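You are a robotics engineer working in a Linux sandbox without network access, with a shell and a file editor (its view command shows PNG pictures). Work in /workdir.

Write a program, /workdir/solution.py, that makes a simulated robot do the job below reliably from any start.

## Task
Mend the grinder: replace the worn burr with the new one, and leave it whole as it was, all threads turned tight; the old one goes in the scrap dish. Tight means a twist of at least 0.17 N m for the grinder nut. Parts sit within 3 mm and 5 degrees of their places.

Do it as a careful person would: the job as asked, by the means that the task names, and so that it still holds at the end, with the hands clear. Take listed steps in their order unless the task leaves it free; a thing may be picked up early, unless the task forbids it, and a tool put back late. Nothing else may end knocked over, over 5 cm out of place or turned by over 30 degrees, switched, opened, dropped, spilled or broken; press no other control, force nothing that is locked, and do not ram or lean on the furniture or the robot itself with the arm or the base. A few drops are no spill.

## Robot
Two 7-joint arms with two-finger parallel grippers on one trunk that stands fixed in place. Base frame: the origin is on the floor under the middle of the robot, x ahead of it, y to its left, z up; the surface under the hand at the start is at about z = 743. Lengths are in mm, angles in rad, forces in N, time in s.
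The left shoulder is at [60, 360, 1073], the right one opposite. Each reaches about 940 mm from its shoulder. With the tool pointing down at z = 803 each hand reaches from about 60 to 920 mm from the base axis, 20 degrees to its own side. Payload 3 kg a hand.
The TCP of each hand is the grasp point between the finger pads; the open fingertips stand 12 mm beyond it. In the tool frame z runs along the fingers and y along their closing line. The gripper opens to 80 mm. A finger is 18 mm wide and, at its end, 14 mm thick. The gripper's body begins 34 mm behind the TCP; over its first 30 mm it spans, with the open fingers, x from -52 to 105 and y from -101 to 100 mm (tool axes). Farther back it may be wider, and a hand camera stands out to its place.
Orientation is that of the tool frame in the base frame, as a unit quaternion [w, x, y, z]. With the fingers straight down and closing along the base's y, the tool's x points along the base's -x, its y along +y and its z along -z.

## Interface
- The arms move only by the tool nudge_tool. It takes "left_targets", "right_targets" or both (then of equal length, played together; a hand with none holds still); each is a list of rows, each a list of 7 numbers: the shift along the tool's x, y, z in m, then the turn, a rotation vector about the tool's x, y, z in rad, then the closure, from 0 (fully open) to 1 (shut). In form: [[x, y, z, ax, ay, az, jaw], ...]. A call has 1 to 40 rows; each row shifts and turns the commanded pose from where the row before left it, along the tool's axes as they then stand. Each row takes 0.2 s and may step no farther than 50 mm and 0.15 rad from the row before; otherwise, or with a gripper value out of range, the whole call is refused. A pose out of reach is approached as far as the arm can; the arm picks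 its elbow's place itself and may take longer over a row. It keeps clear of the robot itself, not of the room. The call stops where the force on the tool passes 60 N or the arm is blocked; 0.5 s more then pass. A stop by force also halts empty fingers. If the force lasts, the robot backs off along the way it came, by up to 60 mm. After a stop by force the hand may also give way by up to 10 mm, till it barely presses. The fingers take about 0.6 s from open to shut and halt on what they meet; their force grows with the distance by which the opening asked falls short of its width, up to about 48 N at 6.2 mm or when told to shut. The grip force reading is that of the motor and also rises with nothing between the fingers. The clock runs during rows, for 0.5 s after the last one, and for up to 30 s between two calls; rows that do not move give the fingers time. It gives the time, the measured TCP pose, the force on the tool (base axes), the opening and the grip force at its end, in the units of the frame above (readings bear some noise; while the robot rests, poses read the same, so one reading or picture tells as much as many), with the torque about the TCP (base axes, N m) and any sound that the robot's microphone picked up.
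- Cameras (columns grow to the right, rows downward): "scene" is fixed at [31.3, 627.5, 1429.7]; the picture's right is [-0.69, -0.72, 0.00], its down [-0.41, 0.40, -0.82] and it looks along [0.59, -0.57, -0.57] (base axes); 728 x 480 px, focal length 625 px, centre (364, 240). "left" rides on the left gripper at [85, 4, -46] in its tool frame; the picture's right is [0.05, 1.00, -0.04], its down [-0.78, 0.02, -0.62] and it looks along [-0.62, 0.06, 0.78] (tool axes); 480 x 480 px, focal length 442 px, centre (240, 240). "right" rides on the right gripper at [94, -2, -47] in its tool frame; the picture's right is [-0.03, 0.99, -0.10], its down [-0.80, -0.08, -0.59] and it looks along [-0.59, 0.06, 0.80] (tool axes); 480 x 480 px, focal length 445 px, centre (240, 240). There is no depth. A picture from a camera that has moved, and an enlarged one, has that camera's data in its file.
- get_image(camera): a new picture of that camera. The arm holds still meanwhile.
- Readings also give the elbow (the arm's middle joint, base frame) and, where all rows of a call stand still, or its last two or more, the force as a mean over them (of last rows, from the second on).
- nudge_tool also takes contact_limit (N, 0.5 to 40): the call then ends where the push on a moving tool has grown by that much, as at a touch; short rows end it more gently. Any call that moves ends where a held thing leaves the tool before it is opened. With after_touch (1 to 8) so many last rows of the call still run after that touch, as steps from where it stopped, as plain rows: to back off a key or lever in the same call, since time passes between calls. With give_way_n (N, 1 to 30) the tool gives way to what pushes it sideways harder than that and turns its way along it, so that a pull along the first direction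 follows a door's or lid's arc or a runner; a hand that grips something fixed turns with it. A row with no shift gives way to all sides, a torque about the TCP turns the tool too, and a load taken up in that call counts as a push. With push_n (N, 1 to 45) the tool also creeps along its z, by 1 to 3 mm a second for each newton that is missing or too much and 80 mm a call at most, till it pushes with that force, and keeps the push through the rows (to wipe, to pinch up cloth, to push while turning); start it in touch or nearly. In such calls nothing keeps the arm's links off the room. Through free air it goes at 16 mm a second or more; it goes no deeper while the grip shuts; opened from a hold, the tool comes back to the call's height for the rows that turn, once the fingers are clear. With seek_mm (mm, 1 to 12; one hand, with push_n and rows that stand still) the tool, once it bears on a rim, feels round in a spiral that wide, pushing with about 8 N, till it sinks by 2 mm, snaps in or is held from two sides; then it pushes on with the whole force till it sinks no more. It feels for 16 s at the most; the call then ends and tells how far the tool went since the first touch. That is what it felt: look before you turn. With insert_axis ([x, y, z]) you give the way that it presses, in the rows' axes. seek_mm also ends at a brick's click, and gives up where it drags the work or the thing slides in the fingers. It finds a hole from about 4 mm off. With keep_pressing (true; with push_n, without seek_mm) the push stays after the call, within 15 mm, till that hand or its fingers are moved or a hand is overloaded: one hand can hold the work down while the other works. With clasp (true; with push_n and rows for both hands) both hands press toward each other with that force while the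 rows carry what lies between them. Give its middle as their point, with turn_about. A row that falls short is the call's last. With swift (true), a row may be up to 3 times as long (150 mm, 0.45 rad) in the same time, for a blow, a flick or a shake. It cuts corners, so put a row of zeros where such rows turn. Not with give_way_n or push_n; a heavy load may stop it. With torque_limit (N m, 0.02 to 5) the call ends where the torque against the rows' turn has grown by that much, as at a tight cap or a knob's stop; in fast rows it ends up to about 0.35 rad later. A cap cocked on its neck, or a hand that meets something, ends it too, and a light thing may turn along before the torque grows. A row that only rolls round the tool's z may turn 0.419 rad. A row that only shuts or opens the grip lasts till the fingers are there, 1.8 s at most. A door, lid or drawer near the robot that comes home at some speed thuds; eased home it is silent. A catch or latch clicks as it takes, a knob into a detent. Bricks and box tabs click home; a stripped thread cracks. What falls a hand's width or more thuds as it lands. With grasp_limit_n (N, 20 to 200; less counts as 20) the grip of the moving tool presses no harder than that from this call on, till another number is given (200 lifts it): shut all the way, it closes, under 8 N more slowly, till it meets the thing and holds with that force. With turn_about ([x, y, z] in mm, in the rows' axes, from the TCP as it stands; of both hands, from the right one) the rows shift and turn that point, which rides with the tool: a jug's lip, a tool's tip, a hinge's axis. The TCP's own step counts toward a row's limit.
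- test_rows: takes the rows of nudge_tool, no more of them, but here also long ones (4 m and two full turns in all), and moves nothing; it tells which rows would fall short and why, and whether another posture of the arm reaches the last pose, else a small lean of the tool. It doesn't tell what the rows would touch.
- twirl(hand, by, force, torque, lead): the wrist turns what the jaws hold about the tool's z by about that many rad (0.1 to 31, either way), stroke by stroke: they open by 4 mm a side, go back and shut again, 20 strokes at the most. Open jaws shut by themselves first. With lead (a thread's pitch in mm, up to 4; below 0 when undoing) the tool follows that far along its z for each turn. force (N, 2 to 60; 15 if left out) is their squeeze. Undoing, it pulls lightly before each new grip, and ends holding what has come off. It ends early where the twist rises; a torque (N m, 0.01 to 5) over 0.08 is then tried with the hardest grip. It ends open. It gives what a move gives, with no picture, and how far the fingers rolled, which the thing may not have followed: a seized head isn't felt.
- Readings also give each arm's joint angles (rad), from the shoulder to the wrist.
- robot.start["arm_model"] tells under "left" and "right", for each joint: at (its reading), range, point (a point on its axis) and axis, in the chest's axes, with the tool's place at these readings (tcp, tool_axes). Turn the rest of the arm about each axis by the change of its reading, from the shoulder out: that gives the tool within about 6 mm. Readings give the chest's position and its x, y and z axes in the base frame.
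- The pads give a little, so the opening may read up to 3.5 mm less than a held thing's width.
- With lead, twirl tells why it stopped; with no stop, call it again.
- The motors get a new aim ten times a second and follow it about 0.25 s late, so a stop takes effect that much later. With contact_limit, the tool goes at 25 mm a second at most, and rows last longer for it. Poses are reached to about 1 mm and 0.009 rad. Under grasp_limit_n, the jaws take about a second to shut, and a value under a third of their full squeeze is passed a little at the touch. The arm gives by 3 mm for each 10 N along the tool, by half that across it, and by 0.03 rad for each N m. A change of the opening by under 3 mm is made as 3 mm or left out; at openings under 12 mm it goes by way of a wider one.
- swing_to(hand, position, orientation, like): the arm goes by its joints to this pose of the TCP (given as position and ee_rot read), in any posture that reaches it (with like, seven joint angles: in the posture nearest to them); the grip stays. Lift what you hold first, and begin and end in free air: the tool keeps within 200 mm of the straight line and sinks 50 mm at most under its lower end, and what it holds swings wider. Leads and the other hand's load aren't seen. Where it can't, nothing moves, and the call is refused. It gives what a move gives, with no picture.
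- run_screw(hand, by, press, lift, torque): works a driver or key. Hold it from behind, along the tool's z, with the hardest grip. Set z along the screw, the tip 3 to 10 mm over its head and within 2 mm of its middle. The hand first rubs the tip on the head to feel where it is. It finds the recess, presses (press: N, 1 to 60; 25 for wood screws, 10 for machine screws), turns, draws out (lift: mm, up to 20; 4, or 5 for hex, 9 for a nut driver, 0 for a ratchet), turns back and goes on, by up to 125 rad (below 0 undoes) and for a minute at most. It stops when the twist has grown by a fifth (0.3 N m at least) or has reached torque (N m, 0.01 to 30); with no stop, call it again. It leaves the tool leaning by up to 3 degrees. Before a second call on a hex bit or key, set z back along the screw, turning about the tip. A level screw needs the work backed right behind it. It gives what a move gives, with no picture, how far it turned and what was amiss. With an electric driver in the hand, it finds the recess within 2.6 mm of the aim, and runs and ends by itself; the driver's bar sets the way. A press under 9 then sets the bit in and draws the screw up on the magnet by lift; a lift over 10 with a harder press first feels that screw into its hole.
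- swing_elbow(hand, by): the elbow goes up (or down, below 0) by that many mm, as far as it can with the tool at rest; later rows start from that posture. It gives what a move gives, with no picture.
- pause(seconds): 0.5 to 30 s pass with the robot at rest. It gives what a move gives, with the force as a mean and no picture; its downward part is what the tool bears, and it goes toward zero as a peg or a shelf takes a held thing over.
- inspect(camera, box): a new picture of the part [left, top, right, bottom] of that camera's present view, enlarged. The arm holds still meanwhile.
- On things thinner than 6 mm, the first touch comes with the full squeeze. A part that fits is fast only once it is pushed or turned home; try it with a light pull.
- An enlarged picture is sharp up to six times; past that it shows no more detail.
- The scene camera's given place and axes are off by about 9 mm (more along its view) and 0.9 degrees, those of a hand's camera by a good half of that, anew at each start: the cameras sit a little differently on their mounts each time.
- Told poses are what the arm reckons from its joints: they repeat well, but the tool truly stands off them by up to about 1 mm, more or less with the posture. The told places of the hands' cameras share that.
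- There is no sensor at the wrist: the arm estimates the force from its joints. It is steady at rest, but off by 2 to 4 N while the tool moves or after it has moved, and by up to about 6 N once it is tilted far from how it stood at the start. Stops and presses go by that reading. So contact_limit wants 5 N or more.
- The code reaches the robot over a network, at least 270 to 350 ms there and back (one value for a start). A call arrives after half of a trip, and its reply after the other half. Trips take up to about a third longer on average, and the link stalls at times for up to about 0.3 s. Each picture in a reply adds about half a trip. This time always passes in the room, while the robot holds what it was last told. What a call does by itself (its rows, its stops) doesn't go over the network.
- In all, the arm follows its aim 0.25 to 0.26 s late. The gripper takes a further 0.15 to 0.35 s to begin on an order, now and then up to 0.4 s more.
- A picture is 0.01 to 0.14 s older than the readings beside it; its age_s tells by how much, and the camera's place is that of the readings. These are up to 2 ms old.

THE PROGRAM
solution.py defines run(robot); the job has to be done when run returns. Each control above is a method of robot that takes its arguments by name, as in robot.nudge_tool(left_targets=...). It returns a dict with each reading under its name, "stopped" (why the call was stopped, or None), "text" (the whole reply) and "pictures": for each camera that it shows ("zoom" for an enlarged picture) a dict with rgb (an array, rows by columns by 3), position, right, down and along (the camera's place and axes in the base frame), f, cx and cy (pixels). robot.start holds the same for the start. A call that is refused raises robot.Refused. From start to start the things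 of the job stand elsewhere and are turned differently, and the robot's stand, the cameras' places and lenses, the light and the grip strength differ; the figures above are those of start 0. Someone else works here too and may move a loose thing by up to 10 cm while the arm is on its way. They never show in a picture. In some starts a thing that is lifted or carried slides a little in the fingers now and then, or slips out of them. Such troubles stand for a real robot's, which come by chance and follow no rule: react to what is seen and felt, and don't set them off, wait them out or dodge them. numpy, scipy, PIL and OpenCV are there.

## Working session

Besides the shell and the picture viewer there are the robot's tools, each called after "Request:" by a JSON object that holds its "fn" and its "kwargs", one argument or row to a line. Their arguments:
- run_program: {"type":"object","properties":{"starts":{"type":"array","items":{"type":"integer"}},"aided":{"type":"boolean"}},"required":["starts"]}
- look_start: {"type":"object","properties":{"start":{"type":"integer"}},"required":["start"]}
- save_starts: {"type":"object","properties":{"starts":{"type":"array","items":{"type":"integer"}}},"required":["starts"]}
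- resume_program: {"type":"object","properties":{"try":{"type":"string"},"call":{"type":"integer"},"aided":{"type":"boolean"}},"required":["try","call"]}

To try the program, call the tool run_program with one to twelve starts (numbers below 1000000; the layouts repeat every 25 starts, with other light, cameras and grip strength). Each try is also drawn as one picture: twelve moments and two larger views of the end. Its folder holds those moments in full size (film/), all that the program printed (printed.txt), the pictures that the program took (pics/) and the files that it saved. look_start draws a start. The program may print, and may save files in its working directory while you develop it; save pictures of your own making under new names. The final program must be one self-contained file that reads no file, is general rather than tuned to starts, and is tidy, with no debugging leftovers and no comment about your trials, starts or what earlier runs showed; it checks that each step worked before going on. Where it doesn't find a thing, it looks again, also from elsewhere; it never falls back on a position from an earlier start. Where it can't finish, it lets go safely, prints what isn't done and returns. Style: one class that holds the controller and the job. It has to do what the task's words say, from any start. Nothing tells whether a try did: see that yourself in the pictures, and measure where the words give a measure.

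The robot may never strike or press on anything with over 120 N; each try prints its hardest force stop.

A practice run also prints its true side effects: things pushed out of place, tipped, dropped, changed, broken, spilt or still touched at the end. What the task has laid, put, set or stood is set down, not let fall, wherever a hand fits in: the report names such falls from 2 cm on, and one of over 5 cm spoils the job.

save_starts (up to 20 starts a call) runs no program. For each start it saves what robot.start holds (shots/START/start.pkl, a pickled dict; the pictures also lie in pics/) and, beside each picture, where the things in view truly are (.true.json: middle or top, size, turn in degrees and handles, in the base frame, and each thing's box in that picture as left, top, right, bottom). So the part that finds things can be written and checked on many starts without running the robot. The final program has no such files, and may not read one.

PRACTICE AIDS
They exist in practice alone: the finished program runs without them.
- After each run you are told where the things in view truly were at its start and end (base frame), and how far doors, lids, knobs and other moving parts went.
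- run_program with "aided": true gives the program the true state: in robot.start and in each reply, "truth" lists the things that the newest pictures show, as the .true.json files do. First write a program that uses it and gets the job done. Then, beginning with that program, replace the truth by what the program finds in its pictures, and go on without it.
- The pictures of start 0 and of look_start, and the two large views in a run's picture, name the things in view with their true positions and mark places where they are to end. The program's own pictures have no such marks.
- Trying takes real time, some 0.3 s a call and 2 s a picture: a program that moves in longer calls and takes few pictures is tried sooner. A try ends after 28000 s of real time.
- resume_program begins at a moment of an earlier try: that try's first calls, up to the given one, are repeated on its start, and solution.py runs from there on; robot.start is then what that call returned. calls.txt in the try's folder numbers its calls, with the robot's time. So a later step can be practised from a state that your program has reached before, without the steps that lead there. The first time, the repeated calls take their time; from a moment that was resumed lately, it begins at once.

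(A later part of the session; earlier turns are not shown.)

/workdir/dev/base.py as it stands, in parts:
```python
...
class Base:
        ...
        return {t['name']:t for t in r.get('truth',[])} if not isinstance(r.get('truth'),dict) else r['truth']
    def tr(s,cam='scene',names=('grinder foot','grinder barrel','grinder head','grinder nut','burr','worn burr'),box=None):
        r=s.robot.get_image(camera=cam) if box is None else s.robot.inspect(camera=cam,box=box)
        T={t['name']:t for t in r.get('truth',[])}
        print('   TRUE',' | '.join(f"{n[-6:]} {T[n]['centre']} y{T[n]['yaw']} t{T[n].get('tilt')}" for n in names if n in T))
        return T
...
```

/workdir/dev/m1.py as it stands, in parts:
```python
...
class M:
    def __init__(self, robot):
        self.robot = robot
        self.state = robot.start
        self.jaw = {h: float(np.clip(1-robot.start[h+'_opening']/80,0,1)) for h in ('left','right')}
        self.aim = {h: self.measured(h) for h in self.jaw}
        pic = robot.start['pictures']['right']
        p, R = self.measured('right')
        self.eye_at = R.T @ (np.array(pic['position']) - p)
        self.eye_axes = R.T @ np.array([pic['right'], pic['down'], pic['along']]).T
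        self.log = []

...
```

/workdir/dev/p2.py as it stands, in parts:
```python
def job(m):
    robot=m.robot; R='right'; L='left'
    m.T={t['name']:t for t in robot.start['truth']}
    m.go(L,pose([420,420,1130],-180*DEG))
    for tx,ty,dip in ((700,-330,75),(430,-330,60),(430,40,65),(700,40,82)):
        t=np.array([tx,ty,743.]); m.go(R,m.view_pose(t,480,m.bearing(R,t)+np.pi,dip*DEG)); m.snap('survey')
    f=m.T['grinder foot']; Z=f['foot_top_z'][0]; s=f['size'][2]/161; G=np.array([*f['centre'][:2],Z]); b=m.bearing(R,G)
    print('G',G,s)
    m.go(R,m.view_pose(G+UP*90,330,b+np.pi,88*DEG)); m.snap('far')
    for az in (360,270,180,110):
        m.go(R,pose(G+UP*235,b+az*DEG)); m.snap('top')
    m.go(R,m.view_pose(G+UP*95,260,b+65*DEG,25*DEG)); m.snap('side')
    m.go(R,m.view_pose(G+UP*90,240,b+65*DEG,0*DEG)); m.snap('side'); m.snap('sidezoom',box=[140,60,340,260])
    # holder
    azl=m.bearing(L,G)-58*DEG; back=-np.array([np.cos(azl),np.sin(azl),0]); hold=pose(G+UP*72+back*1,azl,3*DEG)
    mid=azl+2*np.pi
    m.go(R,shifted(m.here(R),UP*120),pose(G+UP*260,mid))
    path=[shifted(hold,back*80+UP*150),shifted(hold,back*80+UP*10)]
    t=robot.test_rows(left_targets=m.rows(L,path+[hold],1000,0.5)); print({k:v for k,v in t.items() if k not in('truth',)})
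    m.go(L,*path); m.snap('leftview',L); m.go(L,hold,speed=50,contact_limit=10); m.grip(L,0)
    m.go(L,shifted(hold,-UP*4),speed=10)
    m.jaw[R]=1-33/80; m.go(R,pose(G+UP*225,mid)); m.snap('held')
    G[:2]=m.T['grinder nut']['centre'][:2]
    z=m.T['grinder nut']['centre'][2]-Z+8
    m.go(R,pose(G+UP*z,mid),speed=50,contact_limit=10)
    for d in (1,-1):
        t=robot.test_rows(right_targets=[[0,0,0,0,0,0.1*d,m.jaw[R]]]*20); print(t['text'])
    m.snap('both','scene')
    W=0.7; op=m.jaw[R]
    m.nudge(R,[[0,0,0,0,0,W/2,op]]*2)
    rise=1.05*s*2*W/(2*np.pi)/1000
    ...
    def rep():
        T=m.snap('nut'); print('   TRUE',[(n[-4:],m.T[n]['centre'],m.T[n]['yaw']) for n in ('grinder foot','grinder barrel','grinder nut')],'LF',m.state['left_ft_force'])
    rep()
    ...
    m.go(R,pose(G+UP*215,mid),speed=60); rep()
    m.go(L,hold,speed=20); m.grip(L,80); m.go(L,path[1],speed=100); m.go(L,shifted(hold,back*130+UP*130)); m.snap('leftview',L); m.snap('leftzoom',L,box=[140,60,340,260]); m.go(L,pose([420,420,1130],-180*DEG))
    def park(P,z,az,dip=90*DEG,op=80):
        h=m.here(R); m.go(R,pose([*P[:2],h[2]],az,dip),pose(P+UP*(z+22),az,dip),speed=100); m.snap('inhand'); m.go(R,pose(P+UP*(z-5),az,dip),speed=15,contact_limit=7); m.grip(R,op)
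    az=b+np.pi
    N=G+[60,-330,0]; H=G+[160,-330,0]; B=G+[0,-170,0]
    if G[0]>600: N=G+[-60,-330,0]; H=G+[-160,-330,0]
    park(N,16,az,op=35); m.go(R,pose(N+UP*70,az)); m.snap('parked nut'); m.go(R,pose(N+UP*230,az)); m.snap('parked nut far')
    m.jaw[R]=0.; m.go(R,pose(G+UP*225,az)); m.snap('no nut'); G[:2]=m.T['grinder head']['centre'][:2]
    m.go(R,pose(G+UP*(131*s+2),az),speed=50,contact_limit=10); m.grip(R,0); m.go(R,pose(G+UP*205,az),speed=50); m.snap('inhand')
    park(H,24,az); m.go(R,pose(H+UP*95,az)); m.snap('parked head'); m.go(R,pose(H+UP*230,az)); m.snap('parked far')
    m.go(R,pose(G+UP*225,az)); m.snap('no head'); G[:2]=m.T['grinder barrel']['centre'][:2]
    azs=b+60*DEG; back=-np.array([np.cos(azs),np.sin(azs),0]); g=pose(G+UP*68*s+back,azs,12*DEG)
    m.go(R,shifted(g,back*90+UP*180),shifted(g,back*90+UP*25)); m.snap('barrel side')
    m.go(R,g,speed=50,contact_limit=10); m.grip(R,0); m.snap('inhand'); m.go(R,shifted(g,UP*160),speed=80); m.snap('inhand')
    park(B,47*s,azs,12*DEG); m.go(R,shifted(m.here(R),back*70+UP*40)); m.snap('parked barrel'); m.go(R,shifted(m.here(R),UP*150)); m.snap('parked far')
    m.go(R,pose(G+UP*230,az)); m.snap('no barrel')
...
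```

View /tmp/m.png

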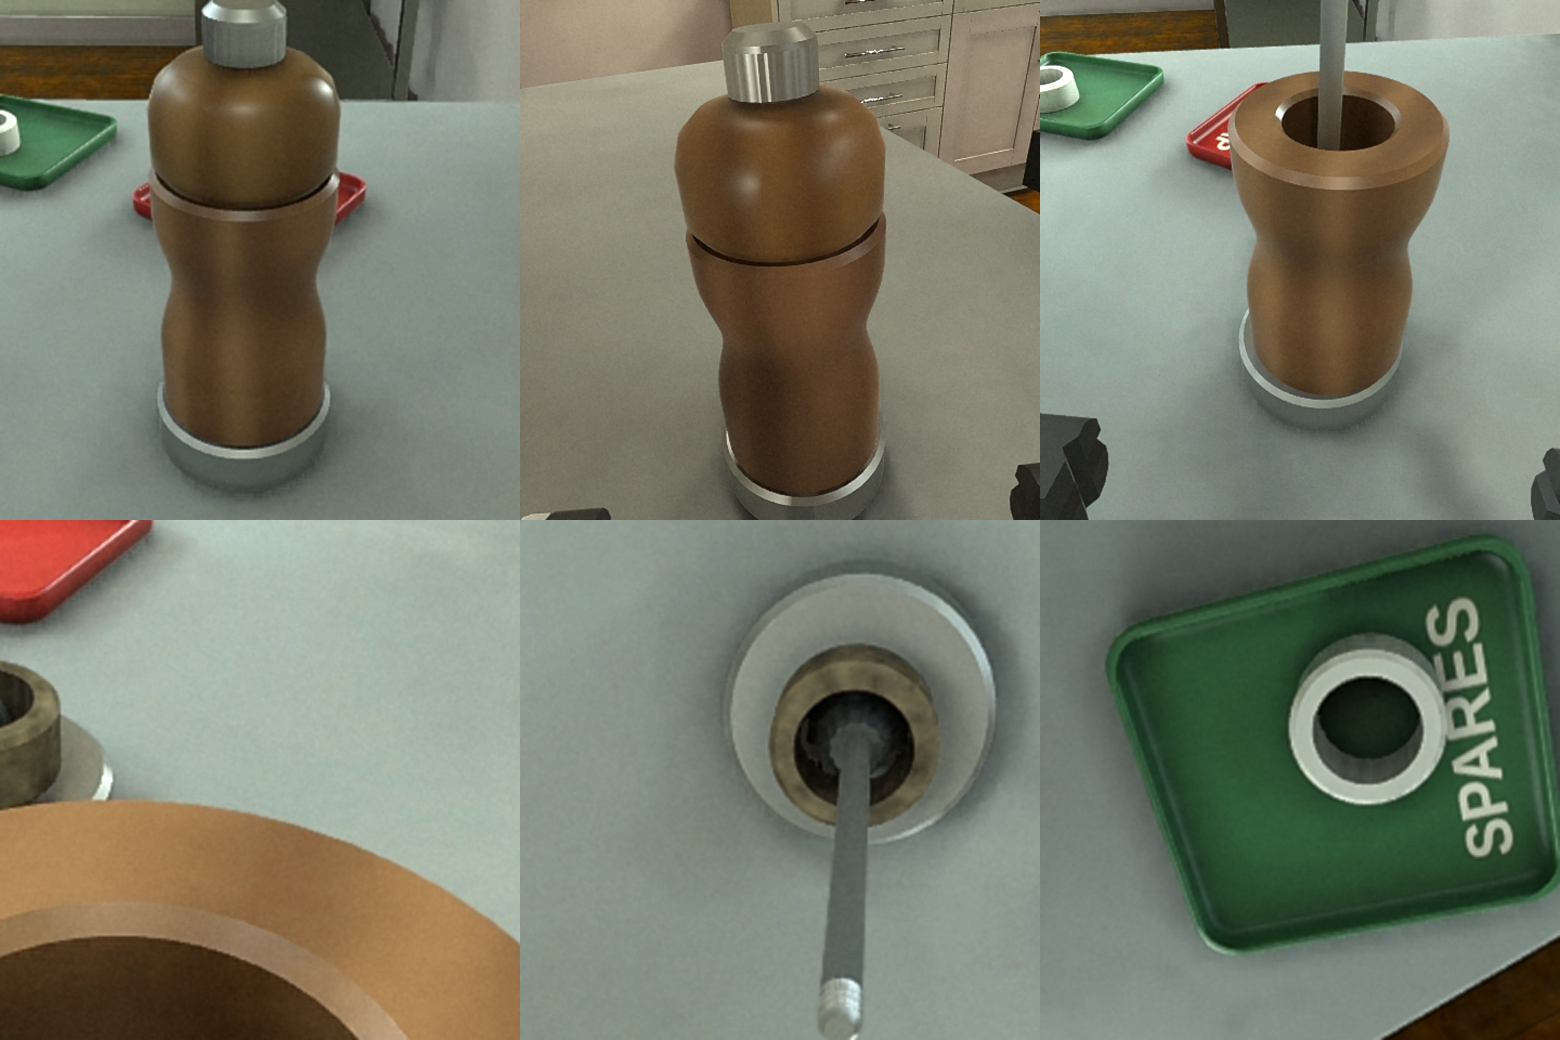

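```bash
cd /workdir; cat > dev/prof.py <<'E'
"""offline: fit profiles + hand-eye from logged pictures"""
import sys,pickle,cv2,numpy as np
from types import SimpleNamespace as NS
from scipy.spatial.transform import Rotation
rot=lambda v: Rotation.from_rotvec(v).as_matrix()
PROF={
'foot':[(0,0,0),(33,0,1),(33,18.5,1),(30.5,21,1),(12,21,0),(6,40,0),(3.1,42,0),(3.1,160,1),(2.2,161,1),(0,161,0)],
'burr':[(13.2,0,1),(19.5,0,1),(19.5,16.5,1),(17.5,18.5,1),(13.2,18.5,1),(13.2,0,0)],
'barrel':[(21,0,1),(29.5,0,1),(30,5,0),(30,20,0),(28.5,32,0),(24.5,48,0),(24,56,0),(25.5,65,0),(28.5,80,0),(29,93,1),(27,95,1),(16.5,95,1),(15,93.5,1),(15,20,0),(21,20,0),(21,0,0)],
'head':[(4,0,0),(14,0,1),(14,7,0),(25,7,1),(27,12,0),(28.8,22,0),(28.5,28,0),(26.5,34,0),(21,39.5,0),(12,42,0),(3.9,42.3,1),(4,0,0)],
'nut':[(0,0,0),(11.75,0,1),(11.75,12.5,1),(9,15.5,1),(0,15.5,0)]}
PROF={k:np.array(v,float) for k,v in PROF.items()}
SEAT={'foot':0,'burr':21,'barrel':21,'head':109,'nut':151.5}
def sdf(p):
    m=np.zeros((int((p[:,1].max()+20)*4),400),np.uint8); q=np.r_[p[:,:2],]
    for sg in (1,-1): cv2.fillPoly(m,[np.round((q*[sg,1]+[50,10])*4*16).astype(np.int32)],1,shift=4)
    return (cv2.distanceTransform(1-m,2,5)-cv2.distanceTransform(m,2,5))[:,200:]/4
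def contour(p,c,sp=2.5):
    rho=np.hypot(*c[:2]); ph0=np.arctan2(c[1],c[0]); S=[];PH=[];M=[]
    for i in np.flatnonzero(p[:,2]):
        n=max(8,int(2*np.pi*p[i,0]/sp)); ph=np.arange(n)*2*np.pi/n
        P=np.c_[p[i,0]*np.cos(ph),p[i,0]*np.sin(ph),np.full(n,p[i,1])]
        S+=[np.full(n,float(i))];PH+=[ph];M+=[np.cross(P-c,np.c_[-np.sin(ph),np.cos(ph),0*ph])]
    for i in range(len(p)-1):
        d=p[i+1,:2]-p[i,:2]; L=np.hypot(*d); nr,nz=d[1]/L,-d[0]/L
        if nr<0.05: continue
        n=max(1,int(L/sp*1.5)); t=(np.arange(n)+.5)/n; r,z=(p[i,:2]+t[:,None]*d).T
        cs=(r*nr-nz*(c[2]-z))/(nr*rho); k=abs(cs)<1
        for sg in (1,-1):
            ph=ph0+sg*np.arccos(cs[k]); S+=[i+t[k]];PH+=[ph];M+=[np.c_[nr*np.cos(ph),nr*np.sin(ph),nz+0*ph]]
    return np.concatenate(S),np.concatenate(PH),np.concatenate(M)
def pts(p,S,PH):
    i=np.arange(len(p)); r=np.interp(S,i,p[:,0]); return np.c_[r*np.cos(PH),r*np.sin(PH),np.interp(S,i,p[:,1])]
def proj(v,C,A,P):
    d=(P-C)@A; return d[:,:2]/d[:,2:]*v.f+v.c
def load(e,eye):
    pic=e['pic']; im=cv2.imdecode(pic['rgb'],1); A=np.array([pic['right'],pic['down'],pic['along']]).T
    R=A@np.linalg.inv(eye[1]); f=cv2.GaussianBlur(im.astype(np.float32),(0,0),0.8); nrm=cv2.GaussianBlur(f.mean(2),(0,0),8)[...,None]+15
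    return NS(im=im,C=np.array(pic['position'],float),A=A,R=R,f=pic['f'],c=np.array([pic['cx'],pic['cy']])-.5,gx=cv2.Sobel(f,-1,1,0)/8/nrm,gy=cv2.Sobel(f,-1,0,1)/8/nrm,tag=e['tag'],T=e['truth'])
def edges(v,uv,n,L):
    t=np.arange(-L-1,L+1.01,.5); X=(uv[:,None]+t[None,:,None]*n[:,None]).astype(np.float32)
    gx=cv2.remap(v.gx,X[...,0],X[...,1],1); gy=cv2.remap(v.gy,X[...,0],X[...,1],1)
    g=np.linalg.norm(gx*n[:,0,None,None]+gy*n[:,1,None,None],axis=2); tt=np.linalg.norm(-gx*n[:,1,None,None]+gy*n[:,0,None,None],axis=2)
    pk=(g[:,2:-2]>=g[:,1:-3])&(g[:,2:-2]>g[:,3:-1])&(g[:,2:-2]>0.03)&(tt[:,2:-2]<0.5*g[:,2:-2])
    w=pk*np.sqrt(np.minimum(g[:,2:-2],.2))*np.exp(-.5*(t[2:-2]/(.6*L))**2); j=w.argmax(1)+2; i=np.arange(len(j))
    a,b,c=g[i,j-2],g[i,j],g[i,j+2]
    return t[j]+np.clip(.5*(a-c)/np.minimum(a-2*b+c,-1e-6),-.5,.5),w.max(1)>0
NAMES={'foot':'grinder foot','barrel':'grinder barrel','head':'grinder head','nut':'grinder nut','burr':'worn burr'}
X={};SG={}
def par(k,v,s): X[k]=np.array(v,float); SG[k]=np.broadcast_to(np.array(s,float),X[k].shape).copy()
views=[]
for s in (0,6,13,17):
    d=pickle.load(open(f'data/a{s}.pkl','rb')); f=d['log'][4]['truth']['grinder foot']
    par((s,'eye'),np.zeros(6),[5,5,5,.01,.01,.01]); par((s,'k'),[f['size'][2]/161],.002); par((s,'z'),[f['foot_top_z'][0]],.3)
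    for i,e in enumerate(d['log']):
        if 4<=i<=10: names=['foot','barrel','head','nut']; ep=0
        elif s!=6 and i in(28,29): names=['foot','barrel']; ep=1
        elif s!=6 and i in(35,36): names=['foot','burr']; ep=2
        else: continue
        v=load(e,d['eye']); v.s=s;v.i=i;v.names=names;v.ep=ep; views.append(v); par((s,'v',i),[0,0,0],.3)
        par((s,ep),e['truth']['grinder foot']['centre'][:2],1.)
        for n in names[1:]: par((s,ep,n),[0,0,0],[.3,.3,.5 if n=='nut' else .01])
for k,p in PROF.items():
    sg=np.ones((len(p),2))*1.0; sg[p[:,0]==0,0]=1e-3; sg[p[:,1]==0,1]=1e-3; sg[p[:,2]==0,1]=np.minimum(sg[p[:,2]==0,1],.5); par(k,p[:,:2],sg)
X0={k:v.copy() for k,v in X.items()}
def cam(v):
    e=X[v.s,'eye']; return v.C+v.R@e[:3]+X[v.s,'v',v.i], v.A@rot(e[3:])
def base(v,n):
    b=np.r_[X[v.s,v.ep],X[v.s,'z']+SEAT[n]*X[v.s,'k']]
    return b+X.get((v.s,v.ep,n),0)
def prof(n): return np.c_[X[n],PROF[n][:,2]]
def res(v):
    C,A=cam(v); return np.concatenate([((proj(v,C,A,base(v,n)+X[v.s,'k']*pts(X[n],S,PH))-q)*nn).sum(1) for n,S,PH,nn,q in v.obs])
for it,L in enumerate([22,18,14,10,8,6,5,4,4,3,3,2.5,2,2,2]):
    T={n:sdf(prof(n)) for n in PROF}
    for v in views:
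        C,A=cam(v); k=X[v.s,'k']; v.obs=[]; v.all=[]
        for n in v.names:
            S,PH,M=contour(prof(n),(C-base(v,n))/k); P=base(v,n)+k*pts(X[n],S,PH); ray=C-P; ray/=np.linalg.norm(ray,axis=1)[:,None]
            Q=P[:,None]+ray[:,None]*np.r_[1,1.5,2:180:2][None,:,None]; ok=np.ones(len(P),bool)
            for o in v.names:
                l=(Q-base(v,o))/k; t=T[o]; ok&=t[np.clip((l[...,2]+10)*4+.5,0,len(t)-1).astype(int),np.clip(np.hypot(l[...,0],l[...,1])*4+.5,0,199).astype(int)].min(1)>-.45
            uv=proj(v,C,A,P); nn=(M@A)[:,:2]; nn/=np.linalg.norm(nn,axis=1)[:,None]; ok&=(uv>4).all(1)&(uv<475).all(1)
            if not ok.any(): continue
            off,g=edges(v,uv[ok],nn[ok],L); v.all.append((uv[ok],g)); i=np.flatnonzero(ok)[g]; v.obs.append((n,S[i],PH[i],nn[i],uv[i]+nn[i]*off[g,None]))
    keys=[k for k in X if it>=5 or not isinstance(k,str)]; ix={};n=0
    for k in keys: ix[k]=n; n+=X[k].size
    H=np.diag(np.concatenate([SG[k].ravel()**-2. for k in keys])); g=np.diag(H)*np.concatenate([(X[k]-X0[k]).ravel() for k in keys]); allr=[]
    for v in views:
        r=res(v); allr.append(r); w=1/(1+(r/(L/4))**2)/(L/2)**2/4; cols=[];J=[]
        for k in keys:
            if (isinstance(k,str) and k in v.names) or (not isinstance(k,str) and k[0]==v.s and (k[1]!='v' or k[2]==v.i)):
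                fl=X[k].reshape(-1)
                for j in range(fl.size):
                    h=SG[k].ravel()[j]*1e-3; fl[j]+=h; J.append((res(v)-r)/h); fl[j]-=h; cols.append(ix[k]+j)
        J=np.array(J); H[np.ix_(cols,cols)]+=(J*w)@J.T; g[cols]+=J@(w*r)
    dx=-np.linalg.solve(H,g)
    for k in keys: X[k]+=dx[ix[k]:ix[k]+X[k].size].reshape(X[k].shape)
    r=np.concatenate(allr); print(it,L,len(r),np.median(abs(r)).round(2),end=' | ')
np.set_printoptions(suppress=True,linewidth=200)
print()
for k in PROF: print(k,[(round(float(a),1),round(float(b),1),int(c)) for a,b,c in prof(k)])
for s in (0,6,13,17):
    print(s,'eye',X[s,'eye'][:3].round(2),np.degrees(X[s,'eye'][3:]).round(2),'k',(X[s,'k']-X0[s,'k']).round(4),'z',(X[s,'z']-X0[s,'z']).round(2),'xy',[(X[s,e]-X0[s,e]).round(1) for e in range(3) if (s,e) in X],'nut',X[s,0,'nut'].round(1))
    print('   ',[X[k].round(1).tolist() for k in X if k[0]==s and k[1]=='v'])
ims=[]
for v in [v for v in views if v.s==17 and v.i in (5,7,10,28,29,35)]:
    uv=np.concatenate([a for a,b in v.all]); g=np.concatenate([b for a,b in v.all]); c=(uv.max(0)+uv.min(0))/2; z=500/(np.ptp(uv,axis=0).max()+20)
    im=cv2.warpAffine(v.im,np.array([[z,0,250-z*c[0]],[0,z,250-z*c[1]]]),(500,500),flags=cv2.INTER_CUBIC); im=np.clip(im*1.3,0,255).astype(np.uint8)
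    for p,k in zip(uv,g): cv2.circle(im,tuple(np.round((p-c)*z+250).astype(int)),1,(0,255,0) if k else (0,0,255),-1)
    ims.append(im)
cv2.imwrite('/tmp/m.png',np.vstack([np.hstack(ims[:3]),np.hstack(ims[3:])]))
E
time python3 dev/prof.py
```

```text
0 22 18091 5.58 | 1 18 18177 3.64 | 2 14 18115 2.63 | 3 10 17828 1.95 | 4 8 17624 1.55 | 5 6 17200 1.28 | 6 5 16476 1.05 | 7 4 16703 0.89 | 8 4 16720 0.79 | 9 3 15884 0.68 | 10 3 15802 0.64 | 11 2.5 15602 0.57 | 12 2 14893 0.5 | 13 2 14991 0.48 | 14 2 15274 0.47 | 
foot [(0.0, 0.0, 0), (32.6, -0.0, 1), (33.0, 18.8, 1), (30.8, 21.3, 1), (12.9, 21.1, 0), (6.6, 40.1, 0), (3.1, 42.0, 0), (3.1, 159.7, 1), (2.0, 160.7, 1), (0.0, 161.0, 0)]
burr [(13.1, 0.0, 1), (18.9, 0.0, 1), (19.4, 17.1, 1), (18.4, 19.1, 1), (13.5, 19.1, 1), (13.2, 0.0, 0)]
barrel [(21.0, 0.0, 1), (30.7, -0.0, 1), (29.8, 5.0, 0), (29.6, 20.0, 0), (29.4, 32.0, 0), (25.2, 48.0, 0), (23.5, 56.1, 0), (26.4, 65.0, 0), (29.3, 79.8, 0), (29.9, 93.2, 1), (27.8, 95.5, 1), (15.3, 94.0, 1), (15.3, 94.0, 1), (15.0, 20.0, 0), (21.0, 20.0, 0), (21.0, 0.0, 0)]
head [(4.0, 0.0, 0), (14.0, 0.0, 1), (14.0, 7.0, 0), (25.9, 6.6, 1), (27.6, 11.9, 0), (28.9, 22.0, 0), (28.8, 27.9, 0), (26.8, 34.1, 0), (21.6, 39.6, 0), (12.0, 42.0, 0), (3.9, 42.3, 1), (4.0, 0.0, 0)]
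nut [(0.0, 0.0, 0), (11.8, 0.0, 1), (11.8, 12.5, 1), (8.8, 15.2, 1), (0.0, 15.5, 0)]
0 eye [ 1.11  0.91 -0.3 ] [ 0.28 -1.7  -0.07] k [-0.0001] z [-0.08] xy [array([0.6, 0.6]), array([ 0.1, -0.4]), array([ 1. , -1.4])] nut [0.  0.1 0.2]
    [[-0.0, 0.2, 0.1], [0.1, -0.1, 0.0], [0.3, 0.1, -0.1], [0.0, -0.2, -0.0], [-0.0, -0.1, 0.0], [0.2, -0.0, -0.0], [-0.6, 0.0, 0.1], [-0.2, 0.1, 0.0], [0.2, -0.1, -0.1], [-0.2, 0.2, 0.0], [0.1, -0.1, 0.0]]
6 eye [0.74 3.85 0.57] [-0.33 -0.03  0.04] k [0.001] z [0.2] xy [array([-0.6,  0.2])] nut [-0.   0.3  0.3]
    [[-0.0, -0.0, -0.0], [-0.2, 0.3, 0.0], [-0.0, 0.2, -0.0], [-0.2, -0.1, -0.1], [-0.2, -0.2, 0.0], [0.3, -0.1, -0.1], [0.5, -0.1, 0.0]]
13 eye [-5.14  1.32 10.11] [0.07 0.01 0.43] k [0.0021] z [0.21] xy [array([0.1, 0.9]), array([0. , 1.4]), array([0. , 1.5])] nut [-0.3 -0.1  0.4]
    [[-0.1, 0.2, 0.0], [-0.0, -0.2, -0.1], [0.1, 0.1, -0.0], [0.1, -0.1, 0.1], [-0.0, -0.0, 0.0], [-0.2, 0.0, -0.1], [0.2, -0.0, -0.2], [-0.1, -0.1, 0.0], [0.1, -0.0, 0.1], [0.0, -0.3, -0.1], [-0.0, 0.2, -0.0]]
17 eye [-4.38  4.22 -4.38] [ 0.38  0.39 -0.16] k [0.001] z [0.14] xy [array([-0.5,  0.2]), array([ 1.2, -0.2]), array([-0.6, -0.3])] nut [0.3 0.1 0.2]
    [[0.3, 0.2, 0.1], [0.1, 0.1, 0.1], [-0.1, -0.3, 0.0], [-0.1, 0.0, -0.1], [-0.1, 0.1, -0.1], [0.1, -0.1, -0.1], [-0.1, 0.1, 0.1], [0.1, -0.1, 0.1], [-0.2, 0.1, -0.3], [-0.0, -0.1, -0.0], [0.1, 0.1, 0.0]]
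real	0m11.913s
user	0m17.073s
sys	0m0.340s
```

View /tmp/m.png

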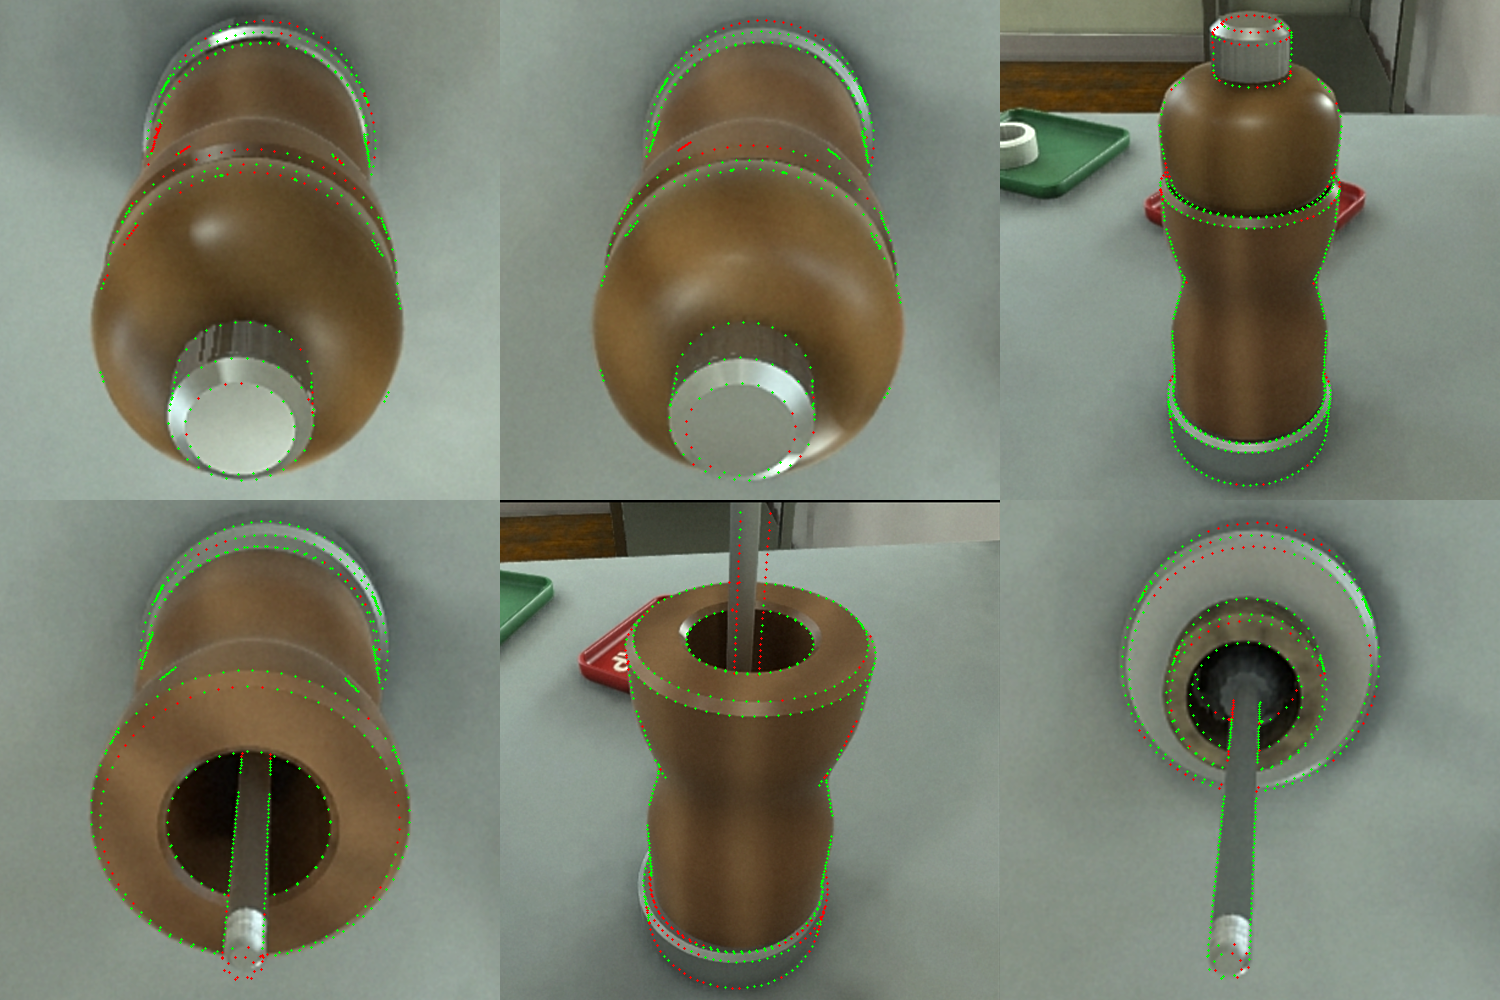

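```bash
cd /workdir; python3 - <<'E'
import re
s=open('dev/prof.py').read()
s=re.sub(r"'barrel':\[.*\],\n","'barrel':[(21,0,1),(28.5,0,1),(29.7,1.2,0),(29.8,10,0),(29.7,20,0),(29.4,29,0),(28.3,37,0),(26.6,43,0),(25,49,0),(23.9,54,0),(24.2,58,0),(26.2,65,0),(28.2,73,0),(29.4,81,0),(29.9,93,1),(27.8,95.2,1),(17.2,95.2,1),(15.2,93.3,1),(15.2,20,0),(21,20,0),(21,0,0)],\n",s,1)
s=s.replace("[.3,.3,.5 if","[1,1,.5 if").replace("it>=5","it>=9").replace("[22,18,14,10,8,6,5,4,4,3,3,2.5,2,2,2]","[22,18,14,10,8,6,6,5,4,4,3,3,2.5,2,2,2,2,2]")
s=s.replace("(25,7,1),(27,12,0),(28.8,22,0),(28.5,28,0),(26.5,34,0),(21,39.5,0),(12,42,0)","(25.9,7,1),(27.6,12,0),(28.5,17,0),(28.9,22,0),(28.8,28,0),(27.9,31.5,0),(26.5,34.5,0),(24.5,37.3,0),(21.6,39.6,0),(17,41.2,0),(12,42,0)")
s=s.replace("(19.5,16.5,1),(17.5,18.5,1),(13.2,18.5,1)","(19.5,17.3,1),(18.3,18.7,1),(13.4,18.7,1)")
open('dev/prof.py','w').write(s)
E
python3 dev/prof.py | grep -v "^    "; python3 - <<'E'
import pickle,cv2,numpy as np,json,glob
# colour statistics relative to table, scene cam + hand cams of 25 starts
def pr(c,P):
    d=np.array(P,float)-c['position']; z=d@c['along']; return int(c['cx']+c['f']*(d@c['right'])/z),int(c['cy']+c['f']*(d@c['down'])/z)
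out={}
for s in range(25):
    st=pickle.load(open(f'shots/{s}/start.pkl','rb')); c=st['pictures']['scene']; im=c['rgb'].astype(float)+4
    d=json.load(open(f'shots/{s}/pics/000_scene.true.json')); d=d if isinstance(d,list) else d.get('things',d); T={t['name']:t for t in d}
    F=np.dstack([np.log(im[...,0]/im[...,1]),np.log(im[...,1]/im[...,2]),np.log(im.mean(2))])
    g=np.array(T['grinder foot']['centre']); z=T['grinder foot']['foot_top_z'][0]
    def at(P,r=3):
        u,v=pr(c,P); return np.median(F[max(v-r,0):v+r+1,max(u-r,0):u+r+1].reshape(-1,3),0)
    tab=np.nanmedian([at([g[0]+a,g[1]+b,z]) for a,b in((-30,-90),(60,-20),(-20,-150),(0,55),(-50,-30))],0); out.setdefault('table',[]).append(tab)
    for n in ('grinder barrel','scrap dish','spares dish','grinder leaflet'):
        if n in T:
            l,t,r,b=[int(x) for x in T[n]['box']]; w,h=(r-l)//4,(b-t)//4
            out.setdefault(n,[]).append(np.median(F[t+h:b-h,l+w:r-w].reshape(-1,3),0)-tab)
for k,v in out.items(): print(k,np.nanpercentile(v,[0,12,50,88,100],axis=0).T.round(2).tolist())
E
```

```text
0 22 16962 5.45 | 1 18 17018 3.58 | 2 14 16932 2.56 | 3 10 16613 1.84 | 4 8 16374 1.35 | 5 6 15989 1.03 | 6 6 16035 0.92 | 7 5 15773 0.81 | 8 4 15309 0.72 | 9 4 15367 0.7 | 10 3 15097 0.59 | 11 3 15045 0.55 | 12 2.5 14482 0.51 | 13 2 13803 0.46 | 14 2 13559 0.44 | 15 2 13691 0.43 | 16 2 13325 0.43 | 17 2 13820 0.43 | 
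foot [(0.0, 0.0, 0), (32.6, -0.0, 1), (33.0, 18.8, 1), (30.8, 21.2, 1), (12.2, 21.0, 0), (6.1, 40.0, 0), (3.1, 42.0, 0), (3.1, 159.7, 1), (1.9, 160.7, 1), (0.0, 161.0, 0)]
burr [(13.0, -0.0, 1), (19.3, 0.0, 1), (19.7, 16.8, 1), (18.4, 19.1, 1), (13.7, 18.8, 1), (13.2, 0.0, 0)]
barrel [(21.0, 0.0, 1), (28.5, -0.0, 1), (30.0, 1.2, 0), (29.6, 10.0, 0), (29.6, 20.0, 0), (29.6, 29.0, 0), (28.3, 37.0, 0), (26.3, 43.0, 0), (25.1, 49.0, 0), (24.5, 54.0, 0), (23.7, 58.0, 0), (26.0, 65.0, 0), (28.8, 73.1, 0), (29.5, 80.9, 0), (30.0, 93.1, 1), (27.9, 95.4, 1), (17.0, 95.4, 1), (15.4, 93.8, 1), (15.2, 20.0, 0), (21.0, 20.0, 0), (21.0, 0.0, 0)]
head [(4.0, 0.0, 0), (14.0, 0.0, 1), (14.0, 7.0, 0), (26.2, 7.0, 1), (27.7, 12.0, 0), (28.2, 17.0, 0), (28.8, 22.0, 0), (28.9, 27.9, 0), (27.7, 31.5, 0), (26.6, 34.5, 0), (24.5, 37.3, 0), (21.6, 39.6, 0), (17.0, 41.2, 0), (12.0, 42.0, 0), (3.9, 42.3, 1), (4.0, 0.0, 0)]
nut [(0.0, 0.0, 0), (11.8, 0.0, 1), (11.8, 12.5, 1), (8.8, 15.2, 1), (0.0, 15.5, 0)]
0 eye [ 1.09 -0.21  0.27] [ 0.24 -1.48  0.07] k [-0.0004] z [-0.12] xy [array([0.6, 0.6]), array([-0.3, -0.4]), array([ 1.4, -2. ])] nut [-0.   0.4  0.3]
6 eye [0.88 3.86 0.63] [-0.37 -0.04  0.  ] k [0.0011] z [0.23] xy [array([-0.5,  0.1])] nut [-0.1  0.5  0.2]
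13 eye [-5.03  1.41  9.99] [ 0.05 -0.02  0.44] k [0.0021] z [0.24] xy [array([0.1, 0.9]), array([-0.1,  1.3]), array([-0.1,  1.4])] nut [-0.3 -0.   0.4]
17 eye [-5.06  4.29 -4.82] [ 0.62  0.4  -0.22] k [0.0006] z [0.2] xy [array([-0.4,  0.6]), array([ 0.4, -0.3]), array([ 0.4, -0.1])] nut [ 0.3 -0.3  0.5]
table [[-0.09, -0.03, 0.03, 0.09, 0.14], [-0.02, 0.01, 0.09, 0.15, 0.26], [4.34, 4.46, 4.62, 4.8, 5.01]]
grinder barrel [[0.24, 0.27, 0.34, 0.38, 0.4], [0.22, 0.27, 0.36, 0.47, 0.52], [-0.86, -0.76, -0.57, -0.4, -0.24]]
scrap dish [[0.6, 0.68, 0.97, 1.11, 1.2], [-0.1, -0.04, 0.02, 0.26, 0.37], [-0.63, -0.59, -0.41, -0.25, -0.1]]
spares dish [[-0.46, -0.38, -0.24, -0.11, -0.02], [0.04, 0.15, 0.21, 0.32, 0.41], [-0.96, -0.72, -0.4, -0.25, -0.1]]
grinder leaflet [[0.03, 0.03, 0.04, 0.06, 0.06], [-0.03, 0.02, 0.04, 0.05, 0.06], [-0.02, 0.01, 0.17, 0.42, 0.54]]<stdin>:3: DeprecationWarning: 'count' is passed as positional argument
numpy/_core/fromnumeric.py:3860: RuntimeWarning: Mean of empty slice.
  return _methods._mean(a, axis=axis, dtype=dtype,
numpy/_core/_methods.py:136: RuntimeWarning: invalid value encountered in divide
  ret = um.true_divide(
```

```bash
cd /workdir && ls -la . dev data runs 2>/dev/null | head -120
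```

```text
.:
total 48
drwxr-xr-x  8 agent agent 4096 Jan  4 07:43 .
drwxr-xr-x 22 root  root  4096 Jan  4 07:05 ..
drwxr-xr-x  2 agent agent 4096 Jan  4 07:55 data
drwxr-xr-x  2 agent agent 4096 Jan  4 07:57 dev
drwxr-xr-x  2 agent agent 4096 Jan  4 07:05 pics
drwxr-xr-x 22 agent agent 4096 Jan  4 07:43 runs
drwxr-xr-x 27 agent agent 4096 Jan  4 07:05 shots
-rw-r--r--  1 agent agent 9725 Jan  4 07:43 solution.py
drwxr-xr-x  3 agent agent 4096 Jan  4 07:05 start0

data:
total 40036
drwxr-xr-x 2 agent agent     4096 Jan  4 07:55 .
drwxr-xr-x 8 agent agent     4096 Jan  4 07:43 ..
-rw-r--r-- 1 agent agent 13674480 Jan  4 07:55 a0.pkl
-rw-r--r-- 1 agent agent 11214632 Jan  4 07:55 a13.pkl
-rw-r--r-- 1 agent agent 11317106 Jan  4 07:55 a17.pkl
-rw-r--r-- 1 agent agent  4778187 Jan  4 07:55 a6.pkl

dev:
total 64
drwxr-xr-x 2 agent agent 4096 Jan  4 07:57 .
drwxr-xr-x 8 agent agent 4096 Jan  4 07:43 ..
-rw-r--r-- 1 agent agent 5279 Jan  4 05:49 base.py
-rw-r--r-- 1 agent agent 1483 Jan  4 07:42 k1.py
-rw-r--r-- 1 agent agent 4852 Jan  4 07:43 m1.py
-rw-r--r-- 1 agent agent  644 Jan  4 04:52 mont.py
-rw-r--r-- 1 agent agent 1201 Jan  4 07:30 p1.py
-rw-r--r-- 1 agent agent 4873 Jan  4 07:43 p2.py
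-rw-r--r-- 1 agent agent 7980 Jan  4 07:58 prof.py
-rw-r--r-- 1 agent agent  918 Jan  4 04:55 t1.py
-rw-r--r-- 1 agent agent  410 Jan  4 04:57 t2.py
-rw-r--r-- 1 agent agent  934 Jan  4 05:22 t3.py

runs:
total 88
drwxr-xr-x 22 agent agent 4096 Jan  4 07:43 .
drwxr-xr-x  8 agent agent 4096 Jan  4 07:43 ..
drwxr-xr-x  2 agent agent 4096 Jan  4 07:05 004_start12
drwxr-xr-x  2 agent agent 4096 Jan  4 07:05 005_start12
drwxr-xr-x  2 agent agent 4096 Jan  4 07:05 006_start12
drwxr-xr-x  2 agent agent 4096 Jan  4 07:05 007_start12
drwxr-xr-x  2 agent agent 4096 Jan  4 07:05 008_start12
drwxr-xr-x  2 agent agent 4096 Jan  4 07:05 009_start12
drwxr-xr-x  2 agent agent 4096 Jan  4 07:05 010_start12
drwxr-xr-x  2 agent agent 4096 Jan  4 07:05 011_start12
drwxr-xr-x  2 agent agent 4096 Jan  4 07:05 012_start12
drwxr-xr-x  2 agent agent 4096 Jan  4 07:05 013_start12
drwxr-xr-x  2 agent agent 4096 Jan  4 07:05 014_start12
drwxr-xr-x  2 agent agent 4096 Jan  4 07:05 015_start12
drwxr-xr-x  2 agent agent 4096 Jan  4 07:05 016_start12
drwxr-xr-x  4 agent agent 4096 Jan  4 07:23 017_start12
drwxr-xr-x  4 agent agent 4096 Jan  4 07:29 018_start12
drwxr-xr-x  4 agent agent 4096 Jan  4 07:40 019_start12
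drwxr-xr-x  4 agent agent 4096 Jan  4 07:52 020_start0
drwxr-xr-x  4 agent agent 4096 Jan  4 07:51 020_start13
drwxr-xr-x  4 agent agent 4096 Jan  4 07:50 020_start17
drwxr-xr-x  4 agent agent 4096 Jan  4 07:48 020_start6
```

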